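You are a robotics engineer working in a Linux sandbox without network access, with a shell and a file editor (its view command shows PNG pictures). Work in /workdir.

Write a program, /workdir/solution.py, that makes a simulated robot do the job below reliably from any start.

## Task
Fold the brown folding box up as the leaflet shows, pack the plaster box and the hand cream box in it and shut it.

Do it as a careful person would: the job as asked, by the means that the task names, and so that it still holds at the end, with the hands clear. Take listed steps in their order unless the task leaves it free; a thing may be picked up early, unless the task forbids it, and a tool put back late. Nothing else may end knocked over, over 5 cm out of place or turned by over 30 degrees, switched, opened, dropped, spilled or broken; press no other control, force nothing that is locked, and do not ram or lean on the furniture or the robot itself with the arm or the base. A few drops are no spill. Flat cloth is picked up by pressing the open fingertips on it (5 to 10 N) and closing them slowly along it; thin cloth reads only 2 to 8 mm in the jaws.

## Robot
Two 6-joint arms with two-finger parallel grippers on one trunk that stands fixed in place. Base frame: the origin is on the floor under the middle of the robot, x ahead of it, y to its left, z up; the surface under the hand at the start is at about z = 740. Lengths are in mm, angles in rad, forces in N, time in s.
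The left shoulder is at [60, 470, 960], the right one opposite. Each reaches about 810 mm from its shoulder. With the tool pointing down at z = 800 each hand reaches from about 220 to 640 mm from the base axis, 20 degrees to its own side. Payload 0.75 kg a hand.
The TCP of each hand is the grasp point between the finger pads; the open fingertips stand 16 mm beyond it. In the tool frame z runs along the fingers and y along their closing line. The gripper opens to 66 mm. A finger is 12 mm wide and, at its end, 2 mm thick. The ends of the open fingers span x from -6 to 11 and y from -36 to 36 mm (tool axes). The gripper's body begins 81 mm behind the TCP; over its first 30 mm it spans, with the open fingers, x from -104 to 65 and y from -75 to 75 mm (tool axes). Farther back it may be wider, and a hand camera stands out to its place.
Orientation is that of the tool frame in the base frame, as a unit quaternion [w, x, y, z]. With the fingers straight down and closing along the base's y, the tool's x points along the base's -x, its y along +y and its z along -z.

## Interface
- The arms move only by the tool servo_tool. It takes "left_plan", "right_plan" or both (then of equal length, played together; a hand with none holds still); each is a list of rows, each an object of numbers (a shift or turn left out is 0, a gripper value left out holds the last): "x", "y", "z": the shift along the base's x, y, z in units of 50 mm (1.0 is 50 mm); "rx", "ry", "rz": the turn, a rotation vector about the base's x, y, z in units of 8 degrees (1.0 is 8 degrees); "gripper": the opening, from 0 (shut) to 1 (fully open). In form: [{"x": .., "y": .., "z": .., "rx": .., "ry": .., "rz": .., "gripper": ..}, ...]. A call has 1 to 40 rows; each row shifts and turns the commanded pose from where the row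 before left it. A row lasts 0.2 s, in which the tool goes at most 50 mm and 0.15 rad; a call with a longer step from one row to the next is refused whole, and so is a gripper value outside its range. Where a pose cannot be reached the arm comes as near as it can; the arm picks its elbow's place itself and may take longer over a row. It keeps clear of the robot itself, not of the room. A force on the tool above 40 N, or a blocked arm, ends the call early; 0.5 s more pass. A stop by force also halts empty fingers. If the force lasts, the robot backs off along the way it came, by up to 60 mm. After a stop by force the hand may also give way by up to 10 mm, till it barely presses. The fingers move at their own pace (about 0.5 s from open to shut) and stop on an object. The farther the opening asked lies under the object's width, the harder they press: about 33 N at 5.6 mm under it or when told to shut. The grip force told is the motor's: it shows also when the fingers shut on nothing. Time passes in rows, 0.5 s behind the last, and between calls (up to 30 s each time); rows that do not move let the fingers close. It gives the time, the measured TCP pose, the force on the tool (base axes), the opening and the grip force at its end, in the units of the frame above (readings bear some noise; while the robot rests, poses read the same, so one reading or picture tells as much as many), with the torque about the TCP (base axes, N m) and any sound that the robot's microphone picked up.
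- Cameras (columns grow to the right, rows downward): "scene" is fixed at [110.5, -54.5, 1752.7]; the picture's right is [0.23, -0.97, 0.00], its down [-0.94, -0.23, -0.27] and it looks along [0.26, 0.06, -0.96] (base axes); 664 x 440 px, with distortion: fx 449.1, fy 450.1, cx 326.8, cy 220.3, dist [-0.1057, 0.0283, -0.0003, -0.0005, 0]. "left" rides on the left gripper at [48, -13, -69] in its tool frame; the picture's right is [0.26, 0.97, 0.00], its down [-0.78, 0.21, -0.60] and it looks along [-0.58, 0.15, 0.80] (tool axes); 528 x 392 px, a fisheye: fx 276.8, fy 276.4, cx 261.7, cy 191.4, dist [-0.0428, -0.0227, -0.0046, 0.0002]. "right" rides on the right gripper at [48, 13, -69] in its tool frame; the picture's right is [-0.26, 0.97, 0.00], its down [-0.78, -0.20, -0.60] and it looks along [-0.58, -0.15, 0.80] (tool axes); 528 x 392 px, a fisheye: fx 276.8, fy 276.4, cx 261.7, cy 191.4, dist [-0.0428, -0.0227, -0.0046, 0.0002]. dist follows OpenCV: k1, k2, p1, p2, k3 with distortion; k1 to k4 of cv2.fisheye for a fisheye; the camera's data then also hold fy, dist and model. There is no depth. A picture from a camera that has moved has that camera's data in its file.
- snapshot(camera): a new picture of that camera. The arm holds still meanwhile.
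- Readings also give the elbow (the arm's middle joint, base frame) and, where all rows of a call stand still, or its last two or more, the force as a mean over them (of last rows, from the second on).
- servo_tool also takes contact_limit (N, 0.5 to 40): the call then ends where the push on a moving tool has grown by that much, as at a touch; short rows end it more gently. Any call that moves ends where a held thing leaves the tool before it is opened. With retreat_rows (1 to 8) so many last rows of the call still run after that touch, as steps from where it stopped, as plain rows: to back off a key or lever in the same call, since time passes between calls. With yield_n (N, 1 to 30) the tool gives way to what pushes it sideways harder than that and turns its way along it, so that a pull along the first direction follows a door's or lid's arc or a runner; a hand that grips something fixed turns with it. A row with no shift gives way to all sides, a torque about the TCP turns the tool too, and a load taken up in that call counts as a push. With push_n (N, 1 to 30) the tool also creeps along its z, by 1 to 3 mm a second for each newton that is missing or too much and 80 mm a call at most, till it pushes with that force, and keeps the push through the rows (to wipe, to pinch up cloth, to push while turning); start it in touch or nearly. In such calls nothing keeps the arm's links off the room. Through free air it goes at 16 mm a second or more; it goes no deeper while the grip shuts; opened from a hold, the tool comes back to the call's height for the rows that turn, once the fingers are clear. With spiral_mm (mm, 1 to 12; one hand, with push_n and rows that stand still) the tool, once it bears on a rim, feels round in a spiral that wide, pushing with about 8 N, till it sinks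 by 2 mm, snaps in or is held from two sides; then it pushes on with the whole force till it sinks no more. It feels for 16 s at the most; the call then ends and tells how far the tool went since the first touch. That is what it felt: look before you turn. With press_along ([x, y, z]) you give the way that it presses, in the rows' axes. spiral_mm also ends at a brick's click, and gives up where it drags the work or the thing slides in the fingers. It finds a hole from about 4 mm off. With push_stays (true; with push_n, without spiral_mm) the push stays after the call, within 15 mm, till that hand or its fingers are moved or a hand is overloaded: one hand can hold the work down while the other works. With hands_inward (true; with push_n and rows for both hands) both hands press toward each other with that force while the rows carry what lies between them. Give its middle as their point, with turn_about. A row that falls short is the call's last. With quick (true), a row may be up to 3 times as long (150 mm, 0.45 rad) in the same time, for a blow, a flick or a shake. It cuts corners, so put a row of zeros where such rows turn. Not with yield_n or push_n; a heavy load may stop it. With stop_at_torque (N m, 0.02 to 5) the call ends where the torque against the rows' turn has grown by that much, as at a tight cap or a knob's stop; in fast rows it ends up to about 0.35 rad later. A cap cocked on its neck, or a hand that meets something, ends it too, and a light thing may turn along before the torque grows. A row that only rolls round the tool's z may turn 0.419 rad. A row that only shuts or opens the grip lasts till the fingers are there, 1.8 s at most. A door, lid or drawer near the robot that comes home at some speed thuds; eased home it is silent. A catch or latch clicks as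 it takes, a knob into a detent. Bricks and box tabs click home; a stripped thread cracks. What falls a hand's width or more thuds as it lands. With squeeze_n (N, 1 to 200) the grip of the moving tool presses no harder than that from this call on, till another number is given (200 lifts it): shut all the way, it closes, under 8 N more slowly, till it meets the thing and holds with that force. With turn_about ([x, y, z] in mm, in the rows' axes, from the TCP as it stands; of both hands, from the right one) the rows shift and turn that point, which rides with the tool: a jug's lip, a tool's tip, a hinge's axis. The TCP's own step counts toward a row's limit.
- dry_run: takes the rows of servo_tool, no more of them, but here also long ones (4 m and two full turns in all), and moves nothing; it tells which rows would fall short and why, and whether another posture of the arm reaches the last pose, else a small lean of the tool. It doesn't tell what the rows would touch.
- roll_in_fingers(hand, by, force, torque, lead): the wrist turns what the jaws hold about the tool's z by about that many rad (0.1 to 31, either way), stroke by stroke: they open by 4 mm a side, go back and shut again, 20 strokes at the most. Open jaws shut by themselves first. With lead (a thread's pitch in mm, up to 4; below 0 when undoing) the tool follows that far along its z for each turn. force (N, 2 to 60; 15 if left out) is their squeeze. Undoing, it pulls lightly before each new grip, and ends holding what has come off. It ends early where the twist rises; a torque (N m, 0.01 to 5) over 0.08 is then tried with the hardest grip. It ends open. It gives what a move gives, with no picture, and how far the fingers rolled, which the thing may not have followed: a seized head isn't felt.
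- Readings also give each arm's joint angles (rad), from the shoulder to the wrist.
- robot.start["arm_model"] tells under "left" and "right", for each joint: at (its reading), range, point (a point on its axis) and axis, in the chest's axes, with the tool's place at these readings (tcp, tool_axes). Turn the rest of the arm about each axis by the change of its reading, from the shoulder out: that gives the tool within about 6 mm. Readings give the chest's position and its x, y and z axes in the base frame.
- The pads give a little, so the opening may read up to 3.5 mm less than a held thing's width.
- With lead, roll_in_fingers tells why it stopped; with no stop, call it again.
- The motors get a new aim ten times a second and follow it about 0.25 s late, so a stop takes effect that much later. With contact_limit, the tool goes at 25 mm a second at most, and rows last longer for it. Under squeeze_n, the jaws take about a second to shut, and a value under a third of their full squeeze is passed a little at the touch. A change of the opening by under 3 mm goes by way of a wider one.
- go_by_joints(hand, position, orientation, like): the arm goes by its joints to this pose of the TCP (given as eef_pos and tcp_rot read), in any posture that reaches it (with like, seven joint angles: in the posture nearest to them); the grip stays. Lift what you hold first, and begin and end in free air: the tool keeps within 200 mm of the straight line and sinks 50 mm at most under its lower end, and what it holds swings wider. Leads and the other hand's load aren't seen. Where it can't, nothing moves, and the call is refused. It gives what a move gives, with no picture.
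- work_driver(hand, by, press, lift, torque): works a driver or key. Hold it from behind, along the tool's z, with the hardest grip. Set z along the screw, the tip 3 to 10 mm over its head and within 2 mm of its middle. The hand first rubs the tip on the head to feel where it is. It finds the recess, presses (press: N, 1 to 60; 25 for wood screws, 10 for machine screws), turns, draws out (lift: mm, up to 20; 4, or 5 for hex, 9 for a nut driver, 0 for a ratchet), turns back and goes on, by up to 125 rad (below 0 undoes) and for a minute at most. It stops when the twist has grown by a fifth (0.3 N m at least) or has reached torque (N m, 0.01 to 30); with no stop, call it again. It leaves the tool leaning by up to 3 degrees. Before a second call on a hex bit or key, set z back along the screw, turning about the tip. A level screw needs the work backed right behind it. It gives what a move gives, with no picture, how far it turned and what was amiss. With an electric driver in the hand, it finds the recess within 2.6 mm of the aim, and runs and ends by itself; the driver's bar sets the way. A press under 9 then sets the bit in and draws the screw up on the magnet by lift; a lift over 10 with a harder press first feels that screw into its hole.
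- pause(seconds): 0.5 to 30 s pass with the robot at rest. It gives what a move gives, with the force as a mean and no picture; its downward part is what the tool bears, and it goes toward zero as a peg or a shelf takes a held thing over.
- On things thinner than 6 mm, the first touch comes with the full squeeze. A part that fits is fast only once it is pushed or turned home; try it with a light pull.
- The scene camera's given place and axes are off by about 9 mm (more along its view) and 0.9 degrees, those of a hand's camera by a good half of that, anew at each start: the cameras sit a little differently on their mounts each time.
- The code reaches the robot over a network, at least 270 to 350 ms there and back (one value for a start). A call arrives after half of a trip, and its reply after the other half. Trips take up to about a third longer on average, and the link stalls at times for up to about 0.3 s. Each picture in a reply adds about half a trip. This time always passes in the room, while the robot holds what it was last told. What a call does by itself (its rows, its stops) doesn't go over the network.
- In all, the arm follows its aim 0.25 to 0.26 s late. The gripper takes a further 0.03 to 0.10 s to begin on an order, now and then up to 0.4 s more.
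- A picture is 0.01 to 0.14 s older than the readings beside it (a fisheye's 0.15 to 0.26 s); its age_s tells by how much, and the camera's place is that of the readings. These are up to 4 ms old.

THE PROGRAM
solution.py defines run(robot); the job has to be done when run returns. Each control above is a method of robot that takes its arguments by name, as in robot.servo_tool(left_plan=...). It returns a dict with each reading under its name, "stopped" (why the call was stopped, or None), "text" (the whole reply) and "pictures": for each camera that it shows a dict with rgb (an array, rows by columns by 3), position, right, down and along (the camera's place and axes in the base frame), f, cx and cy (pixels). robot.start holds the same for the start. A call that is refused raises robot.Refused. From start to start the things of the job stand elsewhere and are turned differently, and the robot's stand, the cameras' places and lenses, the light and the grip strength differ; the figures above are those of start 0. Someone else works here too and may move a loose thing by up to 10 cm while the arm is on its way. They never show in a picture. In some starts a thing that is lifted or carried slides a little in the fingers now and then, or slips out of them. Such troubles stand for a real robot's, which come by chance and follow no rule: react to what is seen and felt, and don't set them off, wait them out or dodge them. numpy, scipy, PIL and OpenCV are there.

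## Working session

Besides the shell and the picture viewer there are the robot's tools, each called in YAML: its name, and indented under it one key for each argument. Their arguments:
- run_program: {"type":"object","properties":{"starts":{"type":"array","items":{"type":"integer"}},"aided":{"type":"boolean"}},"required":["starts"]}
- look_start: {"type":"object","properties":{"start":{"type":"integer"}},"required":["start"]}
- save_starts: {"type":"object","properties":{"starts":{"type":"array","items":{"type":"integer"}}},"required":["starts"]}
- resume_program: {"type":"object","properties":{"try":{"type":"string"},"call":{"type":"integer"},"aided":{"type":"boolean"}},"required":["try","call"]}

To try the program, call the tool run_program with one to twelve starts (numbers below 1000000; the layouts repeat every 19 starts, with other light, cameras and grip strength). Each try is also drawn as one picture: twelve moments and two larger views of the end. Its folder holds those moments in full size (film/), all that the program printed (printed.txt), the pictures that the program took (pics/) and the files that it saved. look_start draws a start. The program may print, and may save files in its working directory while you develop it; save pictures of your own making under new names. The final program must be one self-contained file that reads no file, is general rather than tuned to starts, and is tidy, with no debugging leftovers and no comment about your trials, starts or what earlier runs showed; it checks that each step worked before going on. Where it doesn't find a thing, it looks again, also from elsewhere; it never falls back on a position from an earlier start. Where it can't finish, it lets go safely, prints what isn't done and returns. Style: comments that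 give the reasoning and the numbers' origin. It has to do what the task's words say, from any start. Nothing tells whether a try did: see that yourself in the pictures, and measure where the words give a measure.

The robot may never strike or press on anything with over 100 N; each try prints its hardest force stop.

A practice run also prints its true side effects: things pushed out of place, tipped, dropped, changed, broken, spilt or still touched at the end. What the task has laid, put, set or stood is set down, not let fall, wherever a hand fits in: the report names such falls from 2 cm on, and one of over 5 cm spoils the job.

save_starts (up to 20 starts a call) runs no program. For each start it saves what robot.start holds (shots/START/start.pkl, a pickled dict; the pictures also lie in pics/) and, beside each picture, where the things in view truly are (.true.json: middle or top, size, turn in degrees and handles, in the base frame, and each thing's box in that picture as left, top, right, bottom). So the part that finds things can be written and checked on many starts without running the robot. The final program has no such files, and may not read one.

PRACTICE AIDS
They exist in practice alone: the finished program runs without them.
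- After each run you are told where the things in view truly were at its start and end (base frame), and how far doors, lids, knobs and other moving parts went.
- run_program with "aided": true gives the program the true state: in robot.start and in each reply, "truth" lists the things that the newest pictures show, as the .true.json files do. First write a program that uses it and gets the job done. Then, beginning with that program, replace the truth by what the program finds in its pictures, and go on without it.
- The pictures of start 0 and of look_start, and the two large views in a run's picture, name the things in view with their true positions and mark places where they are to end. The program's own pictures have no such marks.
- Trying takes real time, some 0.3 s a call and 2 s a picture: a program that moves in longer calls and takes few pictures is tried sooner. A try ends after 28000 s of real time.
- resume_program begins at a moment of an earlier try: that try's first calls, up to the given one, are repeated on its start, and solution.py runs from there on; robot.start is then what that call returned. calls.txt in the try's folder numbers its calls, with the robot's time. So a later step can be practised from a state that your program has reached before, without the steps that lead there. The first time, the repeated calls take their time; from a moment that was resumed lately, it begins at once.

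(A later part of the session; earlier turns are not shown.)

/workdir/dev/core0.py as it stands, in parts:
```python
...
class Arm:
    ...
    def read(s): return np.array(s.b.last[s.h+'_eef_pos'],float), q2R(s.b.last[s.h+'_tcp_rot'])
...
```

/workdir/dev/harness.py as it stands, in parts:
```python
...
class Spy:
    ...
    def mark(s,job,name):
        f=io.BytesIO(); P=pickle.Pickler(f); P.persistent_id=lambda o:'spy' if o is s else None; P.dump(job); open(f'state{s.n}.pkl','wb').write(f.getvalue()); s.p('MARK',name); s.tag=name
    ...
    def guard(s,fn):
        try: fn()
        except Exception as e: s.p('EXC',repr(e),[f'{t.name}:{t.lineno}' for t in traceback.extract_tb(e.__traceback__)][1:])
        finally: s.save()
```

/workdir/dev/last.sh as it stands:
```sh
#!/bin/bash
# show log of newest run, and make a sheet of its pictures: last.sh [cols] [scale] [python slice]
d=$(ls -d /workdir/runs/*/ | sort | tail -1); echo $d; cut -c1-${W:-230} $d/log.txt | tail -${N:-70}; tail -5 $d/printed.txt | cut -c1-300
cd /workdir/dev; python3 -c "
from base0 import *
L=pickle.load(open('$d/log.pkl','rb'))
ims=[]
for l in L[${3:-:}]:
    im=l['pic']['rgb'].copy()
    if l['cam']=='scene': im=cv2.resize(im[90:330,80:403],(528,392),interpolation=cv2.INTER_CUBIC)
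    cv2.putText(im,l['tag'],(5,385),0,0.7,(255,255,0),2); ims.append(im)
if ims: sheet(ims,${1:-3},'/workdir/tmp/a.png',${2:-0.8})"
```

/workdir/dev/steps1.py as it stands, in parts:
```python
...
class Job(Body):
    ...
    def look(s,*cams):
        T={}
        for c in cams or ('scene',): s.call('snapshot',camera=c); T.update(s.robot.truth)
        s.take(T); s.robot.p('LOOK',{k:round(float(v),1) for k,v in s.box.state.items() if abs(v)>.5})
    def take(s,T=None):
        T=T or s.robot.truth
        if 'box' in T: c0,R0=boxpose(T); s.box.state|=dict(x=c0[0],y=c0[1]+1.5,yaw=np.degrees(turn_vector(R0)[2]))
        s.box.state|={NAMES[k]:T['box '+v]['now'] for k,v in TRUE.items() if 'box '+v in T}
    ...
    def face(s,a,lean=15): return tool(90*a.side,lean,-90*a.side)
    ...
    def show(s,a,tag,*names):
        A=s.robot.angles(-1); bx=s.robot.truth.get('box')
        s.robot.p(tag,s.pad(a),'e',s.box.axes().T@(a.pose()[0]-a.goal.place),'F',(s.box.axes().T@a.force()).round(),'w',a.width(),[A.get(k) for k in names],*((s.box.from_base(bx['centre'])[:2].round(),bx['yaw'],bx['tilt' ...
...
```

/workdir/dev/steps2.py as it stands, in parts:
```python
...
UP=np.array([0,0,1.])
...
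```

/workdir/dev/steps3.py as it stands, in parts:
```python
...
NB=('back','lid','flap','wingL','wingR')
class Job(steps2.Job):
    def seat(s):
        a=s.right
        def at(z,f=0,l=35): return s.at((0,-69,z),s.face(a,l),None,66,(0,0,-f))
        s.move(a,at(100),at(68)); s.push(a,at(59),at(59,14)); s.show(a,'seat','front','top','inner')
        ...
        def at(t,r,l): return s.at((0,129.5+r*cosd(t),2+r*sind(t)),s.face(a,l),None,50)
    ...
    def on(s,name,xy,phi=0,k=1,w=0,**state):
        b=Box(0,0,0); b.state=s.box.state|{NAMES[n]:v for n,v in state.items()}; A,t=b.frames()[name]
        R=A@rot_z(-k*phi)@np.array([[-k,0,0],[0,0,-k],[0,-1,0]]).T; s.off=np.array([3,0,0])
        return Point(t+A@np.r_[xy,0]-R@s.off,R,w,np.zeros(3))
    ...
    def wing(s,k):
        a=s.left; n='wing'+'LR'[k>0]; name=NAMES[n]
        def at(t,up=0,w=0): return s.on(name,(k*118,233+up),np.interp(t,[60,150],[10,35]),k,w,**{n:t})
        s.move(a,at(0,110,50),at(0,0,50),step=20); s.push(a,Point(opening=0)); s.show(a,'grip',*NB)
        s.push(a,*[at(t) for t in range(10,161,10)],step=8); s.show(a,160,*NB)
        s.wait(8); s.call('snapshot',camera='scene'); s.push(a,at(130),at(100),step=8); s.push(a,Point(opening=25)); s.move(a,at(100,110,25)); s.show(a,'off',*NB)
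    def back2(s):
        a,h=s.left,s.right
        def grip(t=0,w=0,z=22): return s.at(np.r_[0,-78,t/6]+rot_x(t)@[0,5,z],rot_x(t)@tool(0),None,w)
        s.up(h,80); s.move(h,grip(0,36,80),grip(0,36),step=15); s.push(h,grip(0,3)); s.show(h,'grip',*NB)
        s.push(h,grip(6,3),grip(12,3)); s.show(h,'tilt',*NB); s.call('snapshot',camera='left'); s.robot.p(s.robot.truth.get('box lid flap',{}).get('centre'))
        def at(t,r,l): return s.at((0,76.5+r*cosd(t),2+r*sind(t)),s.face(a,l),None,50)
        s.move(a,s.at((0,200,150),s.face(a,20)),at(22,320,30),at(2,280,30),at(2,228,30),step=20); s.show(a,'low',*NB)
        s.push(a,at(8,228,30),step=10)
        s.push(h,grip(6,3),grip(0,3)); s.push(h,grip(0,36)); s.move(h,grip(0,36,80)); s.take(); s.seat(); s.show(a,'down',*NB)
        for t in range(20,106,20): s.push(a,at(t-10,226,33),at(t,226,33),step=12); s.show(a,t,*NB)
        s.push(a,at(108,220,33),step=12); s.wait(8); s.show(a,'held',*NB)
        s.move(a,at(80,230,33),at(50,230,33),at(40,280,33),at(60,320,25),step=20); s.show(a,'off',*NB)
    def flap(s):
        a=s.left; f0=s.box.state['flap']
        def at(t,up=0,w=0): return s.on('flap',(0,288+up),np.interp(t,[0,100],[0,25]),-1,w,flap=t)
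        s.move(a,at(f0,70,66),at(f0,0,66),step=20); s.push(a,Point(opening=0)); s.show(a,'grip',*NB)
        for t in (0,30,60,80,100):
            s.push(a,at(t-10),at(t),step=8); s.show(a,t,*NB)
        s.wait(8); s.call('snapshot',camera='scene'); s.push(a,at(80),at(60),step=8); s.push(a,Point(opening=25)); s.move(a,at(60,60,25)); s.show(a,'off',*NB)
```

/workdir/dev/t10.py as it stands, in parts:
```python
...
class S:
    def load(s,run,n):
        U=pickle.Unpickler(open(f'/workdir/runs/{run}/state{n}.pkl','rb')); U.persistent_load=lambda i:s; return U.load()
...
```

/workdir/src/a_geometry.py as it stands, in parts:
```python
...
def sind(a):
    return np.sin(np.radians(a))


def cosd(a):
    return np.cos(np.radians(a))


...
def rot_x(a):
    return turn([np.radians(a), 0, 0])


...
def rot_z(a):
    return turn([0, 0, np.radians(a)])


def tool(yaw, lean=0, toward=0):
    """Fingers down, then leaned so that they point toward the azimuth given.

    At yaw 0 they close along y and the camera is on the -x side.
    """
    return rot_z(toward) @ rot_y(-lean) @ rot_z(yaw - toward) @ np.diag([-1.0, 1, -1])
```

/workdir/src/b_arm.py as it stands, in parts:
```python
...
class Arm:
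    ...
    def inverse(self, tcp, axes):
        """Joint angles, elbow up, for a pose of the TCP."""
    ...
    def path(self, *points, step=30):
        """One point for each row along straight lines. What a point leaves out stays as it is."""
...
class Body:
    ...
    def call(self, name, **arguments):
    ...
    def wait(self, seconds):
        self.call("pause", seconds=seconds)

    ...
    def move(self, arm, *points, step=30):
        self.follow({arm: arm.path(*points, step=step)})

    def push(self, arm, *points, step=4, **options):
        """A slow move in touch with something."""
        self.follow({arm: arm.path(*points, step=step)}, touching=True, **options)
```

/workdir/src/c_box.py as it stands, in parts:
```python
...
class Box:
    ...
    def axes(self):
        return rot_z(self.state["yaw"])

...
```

```bash
cd /workdir && cp solution.py dev/exp_track.txt && python3 - <<'E'
p='/workdir/dev/steps3.py'; s=open(p).read()
a=s.index("        s.move(a,s.at((0,200,150)"); b=s.index("    def flap(s)")
s=s[:a]+'''        s.move(a,s.at((0,200,150),s.face(a,20)),at(22,320,33),at(3,280,33),at(3,222,33),step=20); s.show(a,'low',*NB)
        s.push(a,at(14,226,33),step=10)
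        s.push(h,grip(6,3),grip(0,3)._replace(force=-10*UP)); s.show(a,'down',*NB)
        for t in range(40,106,20): s.push(a,at(t-10,222,33),at(t,222,33),step=12); s.show(a,t,*NB)
        s.push(a,at(106,220,33),step=12); s.wait(8); s.show(a,'held',*NB)
        s.move(a,at(80,230,33),at(50,230,33),at(40,280,33),at(60,320,25),step=20); s.show(a,'off',*NB)
        s.push(h,grip(0,3),grip(0,36)); s.move(h,grip(0,36,80)); s.take(); s.seat()
'''+s[b:]
open(p,'w').write(s)
E
cp dev/exp_back.txt solution.py; sed -i "s/^    s.back2();/    for a in s.arms:\n        a.friction=1; a.doubt=np.diag([64]*3+[.0004]*3+[.01]); p=a.goal.place*[1,1,0]+[0,a.side*40,860]\n        s.up(a,100); s.move(a,Point(p+20)); s.move(a,Point(p))\n    s.back2();/" solution.py
```

```text
(no output)
```

resume_program:
  try: "044_start9"
  call: 139
  aided: true

```text
start 9: the program ran to its end; ended at 519 s after 54 calls; force stops 0; side effects: order box front is still touched; order box roll is still touched; order box flap is still touched; picture: runs/050_start9/film.png
truly, at the start (base frame, mm): brown folding box middle [422.0, 66.0, 741.0], turned 4.0 degrees; plaster box middle [495.0, -320.0, 751.0], turned -171.0 degrees; brown folding box inside top [422.0, 68.0, 743.0], turned 4.0 degrees; hand cream box middle [576.0, -211.0, 753.0], turned 147.0 degrees; brown folding box inner wall middle [432.0, -96.0, 741.0], turned to -0.0 degrees (shut 90.0, open 0.0); brown folding box left side middle [309.0, 59.0, 741.0], turned to -0.0 degrees (shut 90.0, open 0.0); brown folding box left back ear middle [302.0, 161.0, 741.0], turned to 0.0 degrees (shut 90.0, open 0.0); brown folding box wall top middle [430.0, -67.0, 741.0], turned to -0.0 degrees (shut 90.0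, open 0.0); brown folding box back wall middle [415.0, 169.0, 741.0], turned to -0.0 degrees (shut 90.0, open 0.0); brown folding box left front ear middle [316.0, -44.0, 741.0], turned to -0.0 degrees (shut 90.0, open 0.0); brown folding box front wall middle [428.0, -37.0, 741.0], turned to -0.0 degrees (shut 90.0, open 0.0); brown folding box left lid wing middle [307.0, 263.0, 741.0], turned to 0.0 degrees (shut 90.0, open 0.0); yellow-taped parcel middle [388.0, -435.0, 761.0], turned -93.0 degrees; brown folding box lid middle [409.0, 267.0, 741.0], turned to 0.0 degrees (shut 90.0, open 0.0); brown folding box right side middle [535.0, 73.0, 741.0], turned to -0.0 degrees (shut 90.0, open 0.0); brown folding box right back ear middle [528.0, 175.0, 741.0], turned to 0.0 degrees (shut 90.0, open 0.0)
truly, at the end (base frame, mm): brown folding box middle [372.0, 65.0, 748.0], turned 12.0 degrees; plaster box middle [495.0, -320.0, 751.0], turned -171.0 degrees; brown folding box inside top [372.0, 67.0, 749.0], turned 12.0 degrees; hand cream box middle [576.0, -211.0, 753.0], turned 147.0 degrees; brown folding box lid flap middle [311.0, 298.0, 891.0], turned to 1.4 degrees (shut 90.0, open 0.0); brown folding box wall top middle [384.0, -7.0, 801.0], turned to 82.1 degrees (shut 90.0, open 0.0); brown folding box front wall middle [387.0, -10.0, 774.0], turned to 90.5 degrees (shut 90.0, open 0.0); brown folding box inner wall middle [385.0, -3.0, 775.0], turned to 97.1 degrees (shut 90.0, open 0.0); brown folding box lid middle [330.0, 230.0, 829.0], turned to 0.1 degrees (shut 90.0, open 0.0); brown folding box right side middle [455.0, 83.0, 780.0], turned to 89.2 degrees (shut 90.0, open 0.0); brown folding box left side middle [286.0, 46.0, 768.0], turned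 to 90.4 degrees (shut 90.0, open 0.0); brown folding box left lid wing middle [243.0, 227.0, 811.0], turned to -74.7 degrees (shut 90.0, open 0.0); brown folding box right lid wing middle [410.0, 237.0, 852.0], turned to 92.6 degrees (shut 90.0, open 0.0); brown folding box right back ear middle [410.0, 150.0, 778.0], turned to 85.6 degrees (shut 90.0, open 0.0); brown folding box left back ear middle [299.0, 125.0, 770.0], turned to 87.0 degrees (shut 90.0, open 0.0); brown folding box back wall middle [350.0, 159.0, 765.0], turned to 41.1 degrees (shut 90.0, open 0.0)
truly, parts that move: brown folding box inner wall turns from 90 (shut) to 0 (open) degrees: -0 at the start, -0 to 99.6 on the way, 97.1 at the end; brown folding box left side turns from 90 (shut) to 0 (open) degrees: -0 at the start, -0 to 90.6 on the way, 90.4 at the end; brown folding box left back ear turns from 90 (shut) to 0 (open) degrees: 0 at the start, 0 to 90 on the way, 87 at the end; brown folding box wall top turns from 90 (shut) to 0 (open) degrees: -0 at the start, -0 to 82.1 on the way, 82.1 at the end; brown folding box back wall turns from 90 (shut) to 0 (open) degrees: -0 at the start, -1.7 to 90.5 on the way, 41.1 at the end; brown folding box left front ear turns from 90 (shut) to 0 (open) degrees: -0 at the start, -0 to 89.6 on the way, 89.6 at the end; brown folding box front wall turns from 90 (shut) to 0 (open) degrees: -0 at the start, -0 to 90.5 on the way, 90.5 at the end; brown folding box left lid wing turns from 90 (shut) to 0 (open) degrees: 0 at the start, -74.9 to 0.1 on the way, -74.7 at the end
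```

```bash
cd /workdir && N=52 W=170 dev/last.sh 3 0.8
```

```text
/workdir/runs/050_start9/
148 grip [  0.4 -72.7  21. ] e [ 0.4  0.4 -1. ] F [-4. -4.  0.] w 8.2 [-0.6, 0.0, None, 0.1, 0.1] [ 1. -1.] 4.0 0
149 tilt [  1.1 -78.1  23.7] e [ 1.1 -0.4 -0.9] F [ 4.  4. -2.] w 8.2 [-1.7, -0.5, 0.0, 0.1, 0.1] [ 2. -4.] 4.0 11
150 [366.0, 348.0, 815.0]
151 low [ -1.4 298.   12.4] e [-1.4 -0.2 -1.2] F [-3.  1.  1.] w 50.7 [-1.7, -0.6, 0.0, 0.1, 0.1] [ 3. -5.] 4.0 12
153 down [ -0.1 295.2  57.8] e [-0.1 -0.6  1.1] F [-0.  2. -1.] w 50.7 [11.0, 10.3, 2.2, 0.1, 0.1] [ 2. -3.] 4.0 1
154 40 [  0.3 247.4 144.4] e [ 0.3  0.8 -0.3] F [ 1.  0. -4.] w 50.7 [29.4, 14.8, 3.5, 0.1, 0.1] [ 2. -3.] 4.0 2
155 60 [  0.1 187.7 194.7] e [0.1 0.2 0.4] F [ 1.  1. -2.] w 50.7 [49.1, 13.4, 3.3, 0.1, 0.1] [ 2. -3.] 4.0 2
156 80 [  0.7 114.7 221. ] e [ 0.7 -0.3  0.3] F [-2.  2.  0.] w 50.7 [70.3, 12.3, 3.3, 0.1, 0.1] [ 2. -3.] 4.0 2
157 100 [  1.   37.5 222. ] e [ 1.1 -0.5  1.4] F [-2.  3. -0.] w 50.7 [90.5, 12.3, 3.1, 0.1, 0.1] [ 2. -3.] 4.0 1
159 held [  1.3  14.4 215.7] e [ 1.3 -1.4  2.2] F [-1.  3. -1.] w 50.5 [90.5, 20.3, 3.1, 0.1, 0.1] [ 1. -2.] 4.0 1
160 off [  0.6 236.9 279.7] e [0.6 0.4 0.5] F [ 0.  0. -2.] w 50.5 [43.2, 7.7, 1.4, 0.1, 0.1] [ 1. -2.] 4.0 0
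164 seat [  0.5 -69.8  60.4] e [ 0.5 -0.8  1.4] F [ 3.  2. 24.] w 66.1 [89.5, 81.0, 98.2] [-0. -1.] 4.0 1
166 LOOK {'front wall': 89.5, 'wall top': 81.0, 'inner wall': 98.1, 'back wall': 43.0, 'lid': 7.7, 'flap': 1.4, 'near side': 90.5, 'near front ear': 89.6, 'near back ear'
166 MARK back
168 grip [118.5 180.3 117.7] e [ 0.5 -0.5  0. ] F [-0.  0.  0.] w 1.9 [43.0, 7.7, 1.4, 0.1, -0.1] [-0. -1.] 4.0 0
169 160 [ 48.1 174.7 123. ] e [-0.6  3.2 -2.4] F [ 4. -1. -1.] w 2.5 [42.1, 4.0, -45.9, 0.1, 154.6] [-0. -1.] 4.0 0
174 off [ 76.9 220.8 227. ] e [ 0.8 -2.4  1.9] F [-0. -0. -2.] w 24.8 [43.2, 4.9, -26.2, 0.1, 92.8] [-1. -2.] 4.0 0
175 LOOK {'front wall': 89.5, 'wall top': 81.5, 'inner wall': 97.6, 'back wall': 43.2, 'lid': 4.9, 'flap': -26.2, 'near side': 90.5, 'near front ear': 89.6, 'near back ea
178 grip [-118.1  183.   114.9] e [-0.1 -1.3  0.1] F [-2.  1.  0.] w 2.1 [42.4, 5.6, -26.2, 0.1, 92.8] [-0. -2.] 4.0 0
179    ! stopped in row 40 (left hand): the held thing left the tool; the commanded pose is now the measured one
181 160 [-46.6 172.9 128.8] e [ 2.2 -2.3  5.9] F [-1.  0.  5.] w 0.0 [68.5, 7.0, 5.4, -74.8, 92.6] [-17.   4.] 14.0 0
186 off [-72.9 229.  223.8] e [ 3.2 -2.5  3.6] F [ 1. -0. -3.] w 25.0 [40.8, 0.8, 3.0, -74.7, 92.6] [-19.   4.] 16.0 0
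188 LOOK {'front wall': 89.5, 'wall top': 82.0, 'inner wall': 97.1, 'back wall': 40.8, 'lid': 0.8, 'flap': 3.0, 'near side': 90.4, 'near front ear': 89.6, 'near back ear'
188 MARK wings
191 grip [ -0.3 234.8 141.9] e [-0.3  0.2 -0.1] F [ 0. -1. -0.] w 1.7 [40.6, 0.4, 3.6, -74.7, 92.6] [-0. -1.] 16.0 0
192 0 [  0.5 234.8 142.6] e [ 0.5 -0.4  1.2] F [ 1.  1. -2.] w 1.7 [41.6, 0.1, 0.0, -74.7, 92.6] [-3. -0.] 15.0 0
193    ! stopped in row 10 (left hand): the arm was blocked; the commanded pose is now the measured one
193 EXC Trouble('stopped in row 10 (left hand): the arm was blocked; the commanded pose is now the measured one') ['<lambda>:4', 'main:12', 'flap:53', 'push:255', 'follow
```

```bash
cd /workdir/dev && cat > t14.py <<'E'
from steps3 import *
class F: pass
spy=Spy.__new__(Spy); spy.r=None
s=Spy.load(spy,'050_start9',166); L,R=s.arms
def q(p): return np.degrees(L.inverse(p.place-p.axes@TIP,p.axes)).round().astype(int)
for y0 in (60,10):
  s.box.state|=dict(x=385,y=y0,yaw=0)
  for b in (43,70):
    for k in (-1,1):
      n='wing'+'LR'[k>0]; print(y0,b,k,*[q(s.on(NAMES[n],(k*118,233+up),np.interp(t,[60,150],[10,35]),k,0,back=b,**{n:t}))[1:] for t,up in ((0,110),(0,0),(80,0),(160,0))])
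  for b in (30,43): print(y0,b,'flap',*[q(s.on('flap',(0,288+up),np.interp(t,[0,100],[0,25]),-1,0,back=b,flap=t))[1:] for t,up in ((-26,60),(-26,0),(50,0),(110,0))])
E
python3 t14.py
```

```text
60 43 -1 [-29 148  47  53 165] [ -8 152  81  27 141] [ -2 130  28  38 -82] [ 26 100  33  81 -23]
60 43 1 [29 78 39 85 -8] [ 37  81  43  72 -10] [ 26  89  27  61 -71] [   8  130   35    2 -151]
60 70 -1 [ -14  115   -1   63 -125] [  -2  125   -2   41 -121] [ 15  99  -4  68 -42] [34 75 19 98 13]
60 70 1 [ 40  39  16 104  27] [42 56 15 86 24] [ 42  53  -1  89 -41] [ 17 104 -38  44 -82]
60 30 flap [ 32 122  68  88 115] [ 33 125  77  83 112] [   3  122   -7   43 -144] [  32  103  -51   86 -113]
60 43 flap [ 14 125  66  78 131] [ 17 127  74  71 128] [   8  109  -19   61 -131] [  39   92  -54  102 -122]
10 43 -1 [-26 146  48  42 177] [ -3 147  87  21 145] [  3 123  25  37 -73] [ 29  94  36  80 -17]
10 43 1 [30 76 40 82 -4] [39 77 44 70 -5] [ 30  82  26  61 -65] [ 12 123 -40   5 -70]
10 70 -1 [  -6  107   -3   63 -119] [   5  116   -4   44 -116] [ 22  87  -4  72 -38] [ 41  62  21 102  18]
10 70 1 [ 55  12  17 115  36] [50 41 16 91 30] [ 55  30   0 100 -38] [ 23  94 -36  50 -81]
10 30 flap [ 31 125  76  84 114] [ 32 126  85  79 112] [   8  116   -8   45 -136] [  38   92  -49   92 -116]
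10 43 flap [ 13 126  72  73 133] [ 18 126  81  66 130] [  14  101  -18   65 -127] [  46   78  -54  108 -126]
```

```bash
cd /workdir && python3 - <<'E'
p='/workdir/dev/steps3.py'; s=open(p).read()
s=s.replace("R=A@rot_z(-k*phi)@np.array([[-k,0,0],[0,0,-k],[0,-1,0]]).T","R=A@rot_z(-k*phi)@np.array([[-1,0,0],[0,0,-1],[0,-1,0]]).T").replace("np.interp(t,[60,150],[10,35])","np.interp(t,[40,150],[10,40] if k>0 else [0,52])")
s+='''    def shut(s):
        a,h=s.left,s.right
        def at(y,z,l,w=0,f=0): return s.at((0,y,z),rot_x(-l)@tool(0),(0,1,-1),w,(0,-f,0))
        def pol(t,r,l): return at(76.5+r*cosd(t),r*sind(t),l)
        s.move(a,at(200,290,10),pol(45,290,40),pol(35,215,45),step=20); s.show(a,'behind',*NB)
        s.push(a,pol(45,185,50),pol(60,180,50),pol(75,170,50),pol(88,150,50),step=10); s.show(a,'upright',*NB)
        s.push(a,at(82,70,55),at(80,42,55),step=10); s.show(a,'root',*NB)
        s.push(a,at(79,42,55,30),at(79,42,55,50),at(79,42,55,66)); s.show(a,'open',*NB)
        for l in (50,45): s.push(a,at(78,42,l,66)); s.show(a,l,*NB)
        s.call('snapshot',camera='right')
        for l in (40,36): s.push(a,at(78,42,l,66)); s.show(a,l,*NB)
        s.call('snapshot',camera='right')
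        def r(y,z): return s.at((0,y,z),s.face(h,40),None,50)
        s.push(h,Point(force=np.zeros(3)),r(-85,66),r(-120,75),r(-120,95),step=10); s.show(h,'out',*NB)
        s.push(h,r(-90,92),r(-70,85),r(-60,82),step=6); s.show(h,'flap',*NB); s.call('snapshot',camera='right')
        for l in (30,25): s.push(a,at(78,42,l,66)); s.show(a,l,*NB)
        s.move(h,r(-110,85),r(-110,45),r(-82,45),step=15); s.show(h,'stop',*NB); s.call('snapshot',camera='right')
        for l in (20,15,12,10): s.push(a,at(78,42,l,66)); s.show(a,l,*NB)
        s.wait(8); s.move(a,at(90,55,25,66),at(110,150,25,66),step=10); s.show(a,'off',*NB); s.wait(10); s.show(a,'later',*NB)
'''
open(p,'w').write(s)
E
cat > solution.py <<'E'
import sys; sys.path.insert(0,'/workdir/dev')
from steps3 import *
def run(robot):
    s=Spy(robot); s.guard(lambda:main(s))
def main(spy):
    s=spy.load('050_start9',166); L,R=s.arms
    s.wing(-1); s.look('scene'); s.wing(1); s.look('scene'); spy.mark(s,'wings')
    s.flap(); s.look('right','scene'); spy.mark(s,'flap'); s.shut(); s.look('right','scene'); spy.mark(s,'shut')
E
```

```text
(no output)
```

resume_program:
  try: "050_start9"
  call: 166
  aided: true

```text
start 9: the program ran to its end; ended at 462 s after 12 calls; force stops 0; side effects: order box roll is still touched; order box right dust is still touched; picture: runs/051_start9/film.png
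truly, at the start (base frame, mm): brown folding box middle [422.0, 66.0, 741.0], turned 4.0 degrees; plaster box middle [495.0, -320.0, 751.0], turned -171.0 degrees; brown folding box inside top [422.0, 68.0, 743.0], turned 4.0 degrees; hand cream box middle [576.0, -211.0, 753.0], turned 147.0 degrees; brown folding box inner wall middle [432.0, -96.0, 741.0], turned to -0.0 degrees (shut 90.0, open 0.0); brown folding box left side middle [309.0, 59.0, 741.0], turned to -0.0 degrees (shut 90.0, open 0.0); brown folding box left back ear middle [302.0, 161.0, 741.0], turned to 0.0 degrees (shut 90.0, open 0.0); brown folding box wall top middle [430.0, -67.0, 741.0], turned to -0.0 degrees (shut 90.0, open 0.0); brown folding box back wall middle [415.0, 169.0, 741.0], turned to -0.0 degrees (shut 90.0, open 0.0); brown folding box left front ear middle [316.0, -44.0, 741.0], turned to -0.0 degrees (shut 90.0, open 0.0); brown folding box front wall middle [428.0, -37.0, 741.0], turned to -0.0 degrees (shut 90.0, open 0.0); brown folding box left lid wing middle [307.0, 263.0, 741.0], turned to 0.0 degrees (shut 90.0, open 0.0); yellow-taped parcel middle [388.0, -435.0, 761.0], turned -93.0 degrees; brown folding box lid middle [409.0, 267.0, 741.0], turned to 0.0 degrees (shut 90.0, open 0.0); brown folding box right side middle [535.0, 73.0, 741.0], turned to -0.0 degrees (shut 90.0, open 0.0); brown folding box right back ear middle [528.0, 175.0, 741.0], turned to 0.0 degrees (shut 90.0, open 0.0)
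truly, at the end (base frame, mm): brown folding box middle [388.0, 60.0, 742.0], turned 4.0 degrees; plaster box middle [495.0, -320.0, 751.0], turned -171.0 degrees; brown folding box inside top [388.0, 61.0, 743.0], turned 4.0 degrees; hand cream box middle [576.0, -211.0, 753.0], turned 147.0 degrees; brown folding box wall top middle [393.0, -14.0, 795.0], turned to 82.3 degrees (shut 90.0, open 0.0); brown folding box front wall middle [393.0, -17.0, 768.0], turned to 89.5 degrees (shut 90.0, open 0.0); brown folding box inner wall middle [392.0, -10.0, 769.0], turned to 96.8 degrees (shut 90.0, open 0.0); brown folding box right lid wing middle [478.0, 245.0, 818.0], turned to -0.2 degrees (shut 90.0, open 0.0); brown folding box left front ear middle [336.0, -17.0, 768.0], turned to 89.6 degrees (shut 90.0, open 0.0); brown folding box left side middle [302.0, 54.0, 768.0], turned to 90.5 degrees (shut 90.0, open 0.0); brown folding box right side middle [475.0, 65.0, 768.0], turned to 89.3 degrees (shut 90.0, open 0.0); brown folding box lid flap middle [371.0, 317.0, 853.0], turned to -40.3 degrees (shut 90.0, open 0.0); brown folding box lid middle [376.0, 236.0, 816.0], turned to -6.7 degrees (shut 90.0, open 0.0); brown folding box left back ear middle [326.0, 130.0, 768.0], turned to 87.1 degrees (shut 90.0, open 0.0); brown folding box right back ear middle [440.0, 139.0, 769.0], turned to 85.5 degrees (shut 90.0, open 0.0); brown folding box back wall middle [381.0, 156.0, 759.0], turned to 40.3 degrees (shut 90.0, open 0.0)
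truly, parts that move: brown folding box inner wall turns from 90 (shut) to 0 (open) degrees: -0 at the start, -0 to 99.6 on the way, 96.8 at the end; brown folding box left side turns from 90 (shut) to 0 (open) degrees: -0 at the start, -0 to 90.6 on the way, 90.5 at the end; brown folding box left back ear turns from 90 (shut) to 0 (open) degrees: 0 at the start, 0 to 88.7 on the way, 87.1 at the end; brown folding box wall top turns from 90 (shut) to 0 (open) degrees: -0 at the start, -0 to 82.3 on the way, 82.3 at the end; brown folding box back wall turns from 90 (shut) to 0 (open) degrees: -0 at the start, -1.7 to 90.5 on the way, 40.3 at the end; brown folding box left front ear turns from 90 (shut) to 0 (open) degrees: -0 at the start, -0 to 89.9 on the way, 89.6 at the end; brown folding box front wall turns from 90 (shut) to 0 (open) degrees: -0 at the start, -0 to 90.4 on the way, 89.5 at the end; brown folding box left lid wing turns from 90 (shut) to 0 (open) degrees: 0 at the start, 0 to 156 on the way, 92.7 at the end
```

```bash
cd /workdir && N=52 W=170 dev/last.sh 4 0.7
```

```text
/workdir/runs/051_start9/
168 grip [-117.4  180.6  116.9] e [ 0.6 -0.2 -0.8] F [ 2. -3.  0.] w 1.7 [41.5, 7.9, 1.4, 0.1, None] [-0. -1.] 4.0 1
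169 160 [-53.4 175.5 123.7] e [-4.6  4.2 -1.8] F [-7.  4.  1.] w 4.8 [59.4, -21.4, -51.0, 148.8, 0.1] [ 0. -2.] 4.0 0
174 off [-74.9 221.8 225.7] e [ 1.2 -1.4  0.6] F [-0. -0. -2.] w 24.8 [40.4, -7.2, -40.4, 92.7, None] [ 0. -2.] 4.0 0
175 LOOK {'front wall': 89.6, 'wall top': 82.3, 'inner wall': 96.9, 'back wall': 40.4, 'lid': -7.2, 'flap': -40.4, 'near side': 90.5, 'near front ear': 89.6, 'near back e
178 grip [118.4 203.3  92.4] e [ 0.4 -0.2 -0.1] F [-2. -1.  1.] w 1.8 [40.3, -6.7, -40.3, None, -0.2] [-0. -1.] 4.0 0
178 EXC OutOfReach('the left hand cannot reach [428. 253. 852.]') ['<lambda>:4', 'main:7', 'wing:33', 'push:255', 'path:113', 'joints_for:105']
```

```bash
cd /workdir && python3 - <<'E'
p='/workdir/dev/steps3.py'; s=open(p).read()
s=s.replace("R=A@rot_z(-k*phi)@np.array([[-1,0,0],[0,0,-1],[0,-1,0]]).T","c=1 if name=='flap' else k; R=A@rot_z(-k*phi)@np.array([[-c,0,0],[0,0,-c],[0,-1,0]]).T").replace("np.interp(t,[40,150],[10,40] if k>0 else [0,52])","np.interp(t,[80,145],[10,42])")
s=s.replace("-1,w,flap=t)","-1,w,flap=t,lid=np.interp(t,[f0,30],[s.box.state['lid'],12]),back=np.interp(t,[f0,30],[s.box.state['back wall'],42]))")
s+='''    def lid(s):
        a=s.left; h=s.right
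        s.push(h,s.at((0,-70,59),s.face(h,45),None,66,(0,0,-14)))
        def at(t,r,l=33,z=2): return s.at((0,76.5+r*cosd(t),z+r*sind(t)),s.face(a,l),None,50)
        s.move(a,at(40,280),at(40,226)); s.push(a,*[at(t,222) for t in range(50,91,10)],*[at(t,165,33,54) for t in range(100,143,7)],step=15); s.wait(8); s.show(a,'held',*NB)
        s.move(a,at(110,170,33,54),at(85,222),at(60,230),at(60,300,25),step=20); s.show(a,'off',*NB)
'''
open(p,'w').write(s)
E
sed -i "s/^    s.wing(-1);/    s.lid(); s.look(); s.wing(-1);/" solution.py
```

```text
(no output)
```

resume_program:
  try: "050_start9"
  call: 166
  aided: true

```text
start 9: the program ran to its end; ended at 600 s after 65 calls; force stops 0; side effects: order box front is still touched; order box flap is still touched; picture: runs/052_start9/film.png
truly, at the start (base frame, mm): brown folding box middle [422.0, 66.0, 741.0], turned 4.0 degrees; plaster box middle [495.0, -320.0, 751.0], turned -171.0 degrees; brown folding box inside top [422.0, 68.0, 743.0], turned 4.0 degrees; hand cream box middle [576.0, -211.0, 753.0], turned 147.0 degrees; brown folding box inner wall middle [432.0, -96.0, 741.0], turned to -0.0 degrees (shut 90.0, open 0.0); brown folding box left side middle [309.0, 59.0, 741.0], turned to -0.0 degrees (shut 90.0, open 0.0); brown folding box left back ear middle [302.0, 161.0, 741.0], turned to 0.0 degrees (shut 90.0, open 0.0); brown folding box wall top middle [430.0, -67.0, 741.0], turned to -0.0 degrees (shut 90.0, open 0.0); brown folding box back wall middle [415.0, 169.0, 741.0], turned to -0.0 degrees (shut 90.0, open 0.0); brown folding box left front ear middle [316.0, -44.0, 741.0], turned to -0.0 degrees (shut 90.0, open 0.0); brown folding box front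 wall middle [428.0, -37.0, 741.0], turned to -0.0 degrees (shut 90.0, open 0.0); brown folding box left lid wing middle [307.0, 263.0, 741.0], turned to 0.0 degrees (shut 90.0, open 0.0); yellow-taped parcel middle [388.0, -435.0, 761.0], turned -93.0 degrees; brown folding box lid middle [409.0, 267.0, 741.0], turned to 0.0 degrees (shut 90.0, open 0.0); brown folding box right side middle [535.0, 73.0, 741.0], turned to -0.0 degrees (shut 90.0, open 0.0); brown folding box right back ear middle [528.0, 175.0, 741.0], turned to 0.0 degrees (shut 90.0, open 0.0)
truly, at the end (base frame, mm): brown folding box middle [385.0, 62.0, 741.0], turned 6.0 degrees; plaster box middle [495.0, -320.0, 751.0], turned -171.0 degrees; brown folding box inside top [385.0, 64.0, 743.0], turned 6.0 degrees; hand cream box middle [576.0, -211.0, 753.0], turned 147.0 degrees; brown folding box wall top middle [393.0, -11.0, 795.0], turned to 83.6 degrees (shut 90.0, open 0.0); brown folding box front wall middle [393.0, -15.0, 768.0], turned to 89.5 degrees (shut 90.0, open 0.0); brown folding box inner wall middle [393.0, -7.0, 769.0], turned to 95.6 degrees (shut 90.0, open 0.0); brown folding box lid flap middle [383.0, 87.0, 927.0], turned to 53.2 degrees (shut 90.0, open 0.0); brown folding box left front ear middle [336.0, -17.0, 768.0], turned to 89.6 degrees (shut 90.0, open 0.0); brown folding box right front ear middle [450.0, -5.0, 768.0], turned to 89.6 degrees (shut 90.0, open 0.0); brown folding box lid middle [378.0, 135.0, 855.0], turned to 49.1 degrees (shut 90.0, open 0.0); brown folding box right lid wing middle [461.0, 123.0, 850.0], turned to 93.0 degrees (shut 90.0, open 0.0); brown folding box left lid wing middle [300.0, 107.0, 850.0], turned to 93.5 degrees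 (shut 90.0, open 0.0); brown folding box left side middle [300.0, 53.0, 768.0], turned to 90.3 degrees (shut 90.0, open 0.0); brown folding box right side middle [472.0, 71.0, 768.0], turned to 89.1 degrees (shut 90.0, open 0.0); brown folding box back wall middle [376.0, 150.0, 765.0], turned to 63.2 degrees (shut 90.0, open 0.0)
truly, parts that move: brown folding box inner wall turns from 90 (shut) to 0 (open) degrees: -0 at the start, -0 to 98.1 on the way, 95.6 at the end; brown folding box left side turns from 90 (shut) to 0 (open) degrees: -0 at the start, -0 to 90.5 on the way, 90.3 at the end; brown folding box left back ear turns from 90 (shut) to 0 (open) degrees: 0 at the start, 0 to 91.9 on the way, 90.2 at the end; brown folding box wall top turns from 90 (shut) to 0 (open) degrees: -0 at the start, -0 to 83.6 on the way, 83.6 at the end; brown folding box back wall turns from 90 (shut) to 0 (open) degrees: -0 at the start, -0 to 90.6 on the way, 63.2 at the end; brown folding box left front ear turns from 90 (shut) to 0 (open) degrees: -0 at the start, -0 to 90.2 on the way, 89.6 at the end; brown folding box front wall turns from 90 (shut) to 0 (open) degrees: -0 at the start, -0 to 90.5 on the way, 89.5 at the end; brown folding box left lid wing turns from 90 (shut) to 0 (open) degrees: 0 at the start, 0 to 157.3 on the way, 93.5 at the end
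```

```bash
cd /workdir && N=52 W=170 dev/last.sh 4 0.7
```

```text
/workdir/runs/052_start9/
170 held [  0.5 -56.3 158.1] e [ 0.5 -2.8  2.5] F [-1.  3.  1.] w 50.3 [90.5, 50.9, 1.4, 0.1, 0.1] [-1. -2.] 4.0 2
171 off [ -0.2 224.5 262.7] e [-0.2 -2.   0.9] F [-0. -2. -1.] w 50.3 [46.8, 26.7, 1.4, None, None] [-1. -2.] 4.0 2
172 LOOK {'front wall': 89.5, 'wall top': 81.3, 'inner wall': 97.8, 'back wall': 46.8, 'lid': 26.7, 'flap': 1.4, 'near side': 90.5, 'near front ear': 89.6, 'near back ear
175 grip [-118.9  141.9  137.8] e [-0.9 -0.3 -1.6] F [ 1. -3. -0.] w 2.0 [None, 26.5, 1.4, 0.0, None] [-0. -2.] 4.0 1
176 160 [-55.  129.6 142.4] e [-6.3 -1.  -0.4] F [-2. -2. -0.] w 2.7 [53.6, 15.0, -66.3, 154.8, None] [-1. -3.] 5.0 0
181 off [-76.1 139.  253.1] e [-0.  -0.8 -1.7] F [ 0. -0. -1.] w 24.9 [None, 20.2, -39.4, 93.6, None] [-0. -3.] 5.0 0
182 LOOK {'front wall': 89.5, 'wall top': 81.7, 'inner wall': 97.5, 'back wall': 46.8, 'lid': 20.2, 'flap': -39.4, 'near side': 90.5, 'near front ear': 89.6, 'near back e
184 grip [117.5 154.  133.1] e [-0.5  0.8 -2.3] F [ 5. -2. -1.] w 1.9 [None, 23.5, -39.4, None, -0.3] [-1. -1.] 5.0 0
185 160 [ 49.7 145.6 139.1] e [ 1.   3.6 -1.1] F [ 4. -2. -0.] w 2.0 [None, 24.2, -65.6, 93.6, 155.9] [-1. -1.] 5.0 0
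190 off [ 76.4 162.7 250.6] e [ 0.3 -1.2  0.3] F [-0. -0. -2.] w 24.7 [None, 20.0, -39.5, None, 93.2] [-1. -1.] 5.0 0
191 LOOK {'front wall': 89.6, 'wall top': 81.8, 'inner wall': 97.3, 'back wall': 46.8, 'lid': 20.0, 'flap': -39.4, 'near side': 90.4, 'near front ear': 89.6, 'near back e
191 MARK wings
193 grip [  1.2 182.3 179. ] e [ 1.2 -0.3  0.1] F [-3.  1.  0.] w 1.7 [None, 20.7, -38.8, 93.6, 93.2] [-0. -2.] 5.0 0
194 0 [  1.  193.6 176.3] e [ 1.  -1.3  1.4] F [ 2. -1. -4.] w 1.7 [None, 21.8, -2.8, 93.6, 93.2] [-0. -2.] 5.0 1
195 30 [ -0.1 199.8 168.4] e [-0.1 -2.   0.4] F [-1.  1. -2.] w 1.8 [None, 21.5, 25.6, 93.6, 93.2] [-1. -1.] 6.0 0
196 60 [  0.2 192.8 167.3] e [ 0.2 -1.3  0.5] F [-1.  1. -1.] w 1.8 [None, 22.3, 54.8, 93.6, 93.2] [-1. -1.] 6.0 0
197 80 [  0.  188.  163.7] e [ 0.  -1.8 -0.1] F [0. 3. 0.] w 1.8 [None, 23.0, 75.2, 93.6, 93.2] [-1. -1.] 6.0 0
198 100 [ -0.1 185.7 159. ] e [-0.1 -1.1 -0.6] F [1. 2. 0.] w 1.8 [33.6, 23.0, 95.6, 93.6, 93.2] [-1. -1.] 6.0 0
203 off [ -0.3 169.4 221.8] e [-0.3 -0.4  0.3] F [-2.  3. -0.] w 24.8 [None, 22.7, 55.8, 93.6, 93.2] [-1. -1.] 6.0 0
205 LOOK {'front wall': 89.5, 'wall top': 82.0, 'inner wall': 97.1, 'back wall': 46.8, 'lid': 22.7, 'flap': 55.8, 'near side': 90.4, 'near front ear': 89.6, 'near back ea
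205 MARK flap
206 behind [ -0.5 253.2 123.3] e [-0.5  0.5 -0. ] F [0. 2. 1.] w 0.0 [None, 22.7, 55.8, 93.6, 93.2] [-0. -2.] 6.0 0
207 upright [  0.3  81.2 149.8] e [ 0.3 -0.5 -0.1] F [-2.  2.  2.] w 0.0 [66.4, 34.0, 55.6, 93.5, 93.2] [-0. -2.] 6.0 0
208 root [ 0.9 74.6 57.2] e [ 0.9 -5.4 15.3] F [-8. 13. 23.] w 0.0 [90.6, 33.8, 54.7, 93.5, 93.2] [-0. -2.] 5.0 0
209 open [ 0.6 78.7 41.7] e [ 0.6 -0.3 -0.4] F [-0.  2. -1.] w 65.9 [90.5, 39.9, 54.6, 93.5, 93.1] [ 1. -4.] 5.0 0
210 50 [ 0.2 77.2 41.9] e [ 0.4 -0.6  0.1] F [ 1.  2. -1.] w 65.9 [90.5, 46.1, 54.6, 93.5, 93.1] [ 1. -4.] 5.0 0
211 45 [ 0.6 76.5 42.8] e [ 0.8 -1.1  1.1] F [-0.  2. -1.] w 65.9 [90.5, 51.4, 54.6, 93.5, 93.1] [ 1. -4.] 5.0 0
213 40 [ 1.3 76.8 43.1] e [ 1.3 -1.   1.4] F [-1.  2. -0.] w 65.9 [90.5, 57.3, 54.6, 93.5, 93.1] [ 1. -4.] 5.0 0
214 36 [ 1.2 77.1 43.9] e [ 1.3 -0.7  2.2] F [-1.  2.  0.] w 65.9 [90.5, 60.9, 54.6, 93.5, 93.1] [ 1. -4.] 5.0 0
216 out [   2.7 -119.3   96.6] e [2.8 0.7 1.5] F [ 0.  0. -2.] w 49.6 [90.5, 59.1, 54.9, 93.5, 93.1] [ 2. -6.] 5.0 0
217 flap [  3.  -64.8  78.3] e [ 3.  -4.9 -3.7] F [-3. -5. -1.] w 49.6 [90.5, 53.6, 97.8, 93.5, 93.1] [  3. -10.] 6.0 0
219 30 [ 5.7 72.1 54.9] e [ 5.9 -5.4 13.7] F [-4.  7. 14.] w 66.0 [90.4, 53.5, 106.8, 93.5, 93.1] [  6. -16.] 5.0 0
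220 25 [ 7.  71.2 59.3] e [ 7.1 -6.2 18.5] F [-5.  9. 18.] w 66.0 [90.5, 53.4, 112.1, 93.5, 93.1] [  6. -19.] 5.0 0
221 stop [  4.2 -91.3  39.3] e [ 4.2 -9.3 -5.6] F [ -2. -10.   1.] w 50.5 [90.5, 70.5, 52.6, 93.5, 93.0] [  6. -10.] 6.0 0
223 20 [ 5.3 77.1 49.5] e [ 5.4 -0.6  8.3] F [-4. 10. 13.] w 65.4 [90.5, 71.0, 53.0, 93.5, 93.0] [ 6. -9.] 6.0 0
224 15 [ 7.1 77.2 54.4] e [ 7.  -0.6 13. ] F [-7. 16. 18.] w 64.6 [90.5, 71.7, 53.4, 93.5, 93.0] [  8. -10.] 5.0 0
225 12 [ 8.  77.4 57. ] e [ 7.9 -0.5 15.8] F [-7. 17. 19.] w 64.4 [90.5, 72.0, 53.3, 93.5, 93.0] [  8. -11.] 5.0 0
226 10 [ 8.2 77.5 59.2] e [ 8.  -0.4 18.1] F [-6. 17. 21.] w 64.5 [90.5, 72.1, 53.3, 93.5, 93.0] [  9. -11.] 5.0 0
228 off [  0.2 108.9 150.5] e [ 0.1 -1.   0.7] F [-1.  1. -2.] w 66.2 [63.9, 48.9, 53.2, 93.5, 93.0] [-0. -2.] 6.0 0
229 later [  1.9 108.5 154.1] e [ 1.9 -1.4  4.4] F [-0. -1. -1.] w 66.2 [63.4, 49.0, 53.2, 93.5, 93.0] [0. 0.] 6.0 0
231 LOOK {'front wall': 89.5, 'wall top': 83.6, 'inner wall': 95.6, 'back wall': 63.2, 'lid': 49.1, 'flap': 53.2, 'near side': 90.3, 'near front ear': 89.6, 'near back ea
231 MARK shut
```

View /workdir/tmp/a.png

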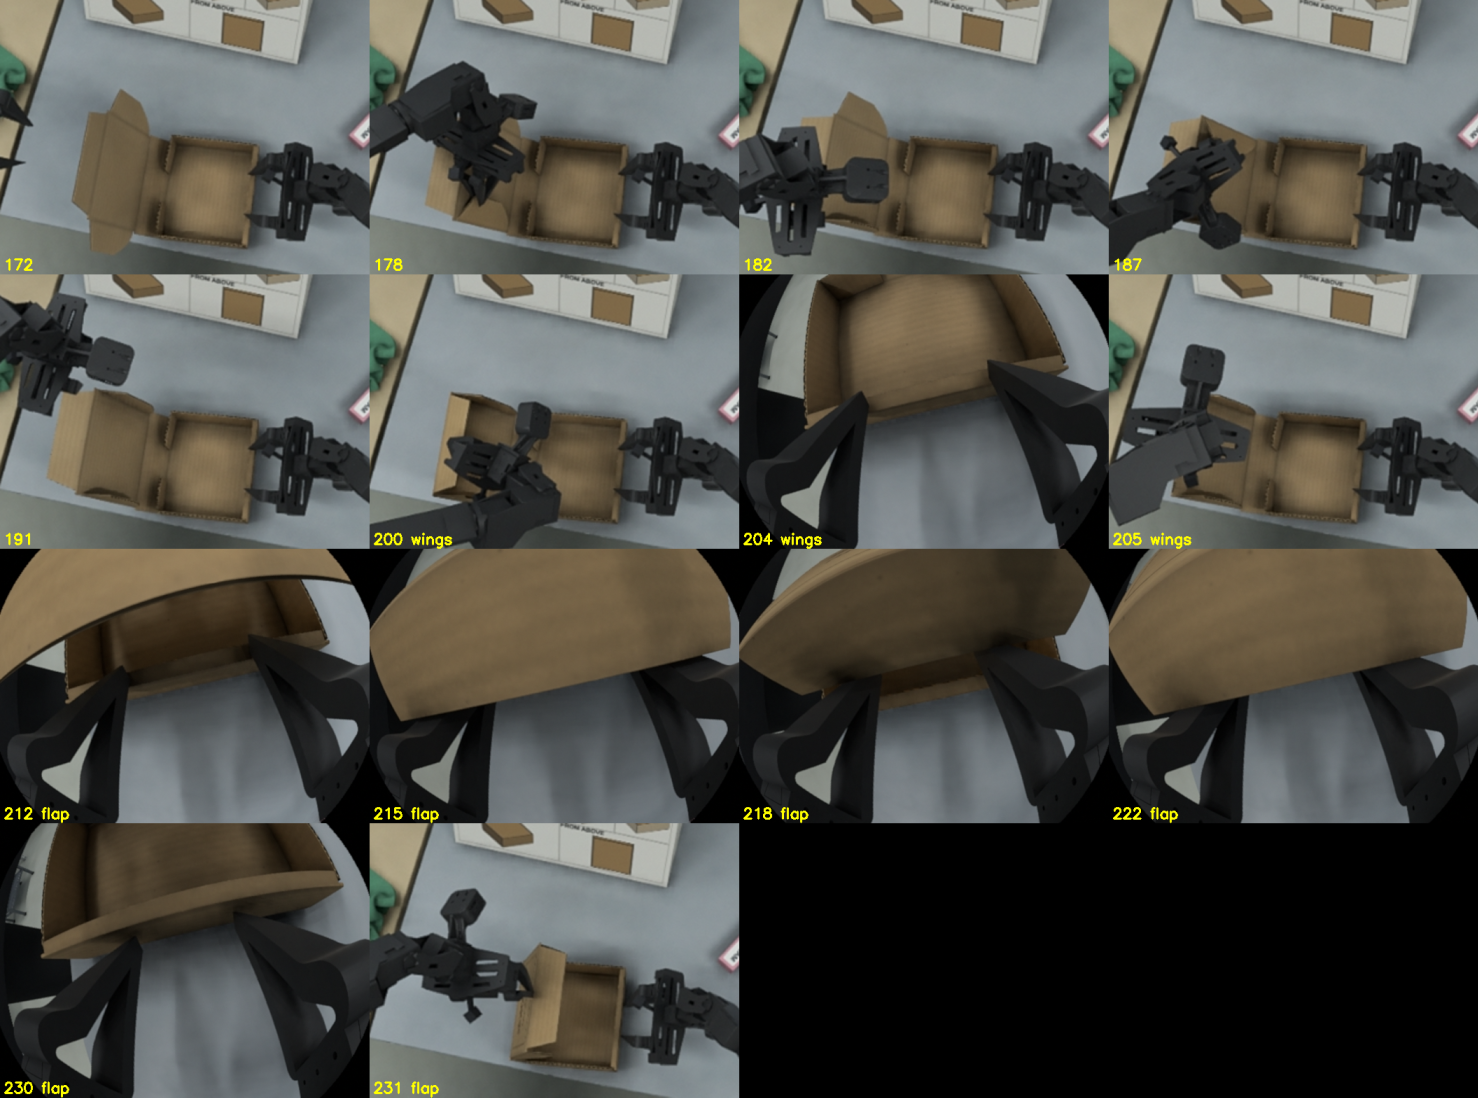

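```bash
cd /workdir && python3 - <<'E'
p='/workdir/dev/steps3.py'; s=open(p).read()
a=s.index("        s.push(a,at(82,70,55)"); b=s.index("    def lid(s)")
s=s[:a]+'''        s.push(a,at(88,70,55),at(86,42,55),step=10); s.show(a,'root',*NB)
        s.push(a,at(82,42,55,30),at(81,42,55,50),at(81,42,55,66),at(80,42,45,66)); s.show(a,'open',*NB)
        def r(y,z,l=-3): return s.at((0,y,z),s.face(h,l),None,50)
        s.move(h,Point(force=np.zeros(3)),r(-80,66,45),r(-130,70,45),r(-130,65),step=15); s.show(h,'out',*NB)
        for l in (38,33): s.push(a,at(80,42,l,66)); s.show(a,l,*NB)
        for y in (-85,-75,-68): s.push(h,r(y,64),step=6); s.show(h,'flap',*NB)
        s.call('snapshot',camera='right')
        for l in (28,24): s.push(a,at(79,42,l,66)); s.show(a,l,*NB)
        s.move(h,r(-130,70),r(-130,70,30),step=15); s.show(h,'away',*NB); s.call('snapshot',camera='right')
        for l in (20,15,12,9): s.push(a,at(79,42,l,66)); s.show(a,l,*NB)
        s.robot.mark(s,'down')
        s.wait(8); s.move(a,at(90,55,25,66),at(130,190,25,66),step=10); s.show(a,'off',*NB); s.wait(10); s.show(a,'later',*NB)
'''+s[b:]
open(p,'w').write(s)
E
cat > solution.py <<'E'
import sys; sys.path.insert(0,'/workdir/dev')
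from steps3 import *
def run(robot):
    s=Spy(robot); s.guard(lambda:main(s))
def main(spy):
    s=spy.load('052_start9',205); L,R=s.arms
    s.shut(); s.look('right','scene'); spy.mark(s,'shut')
E
```

```text
(no output)
```

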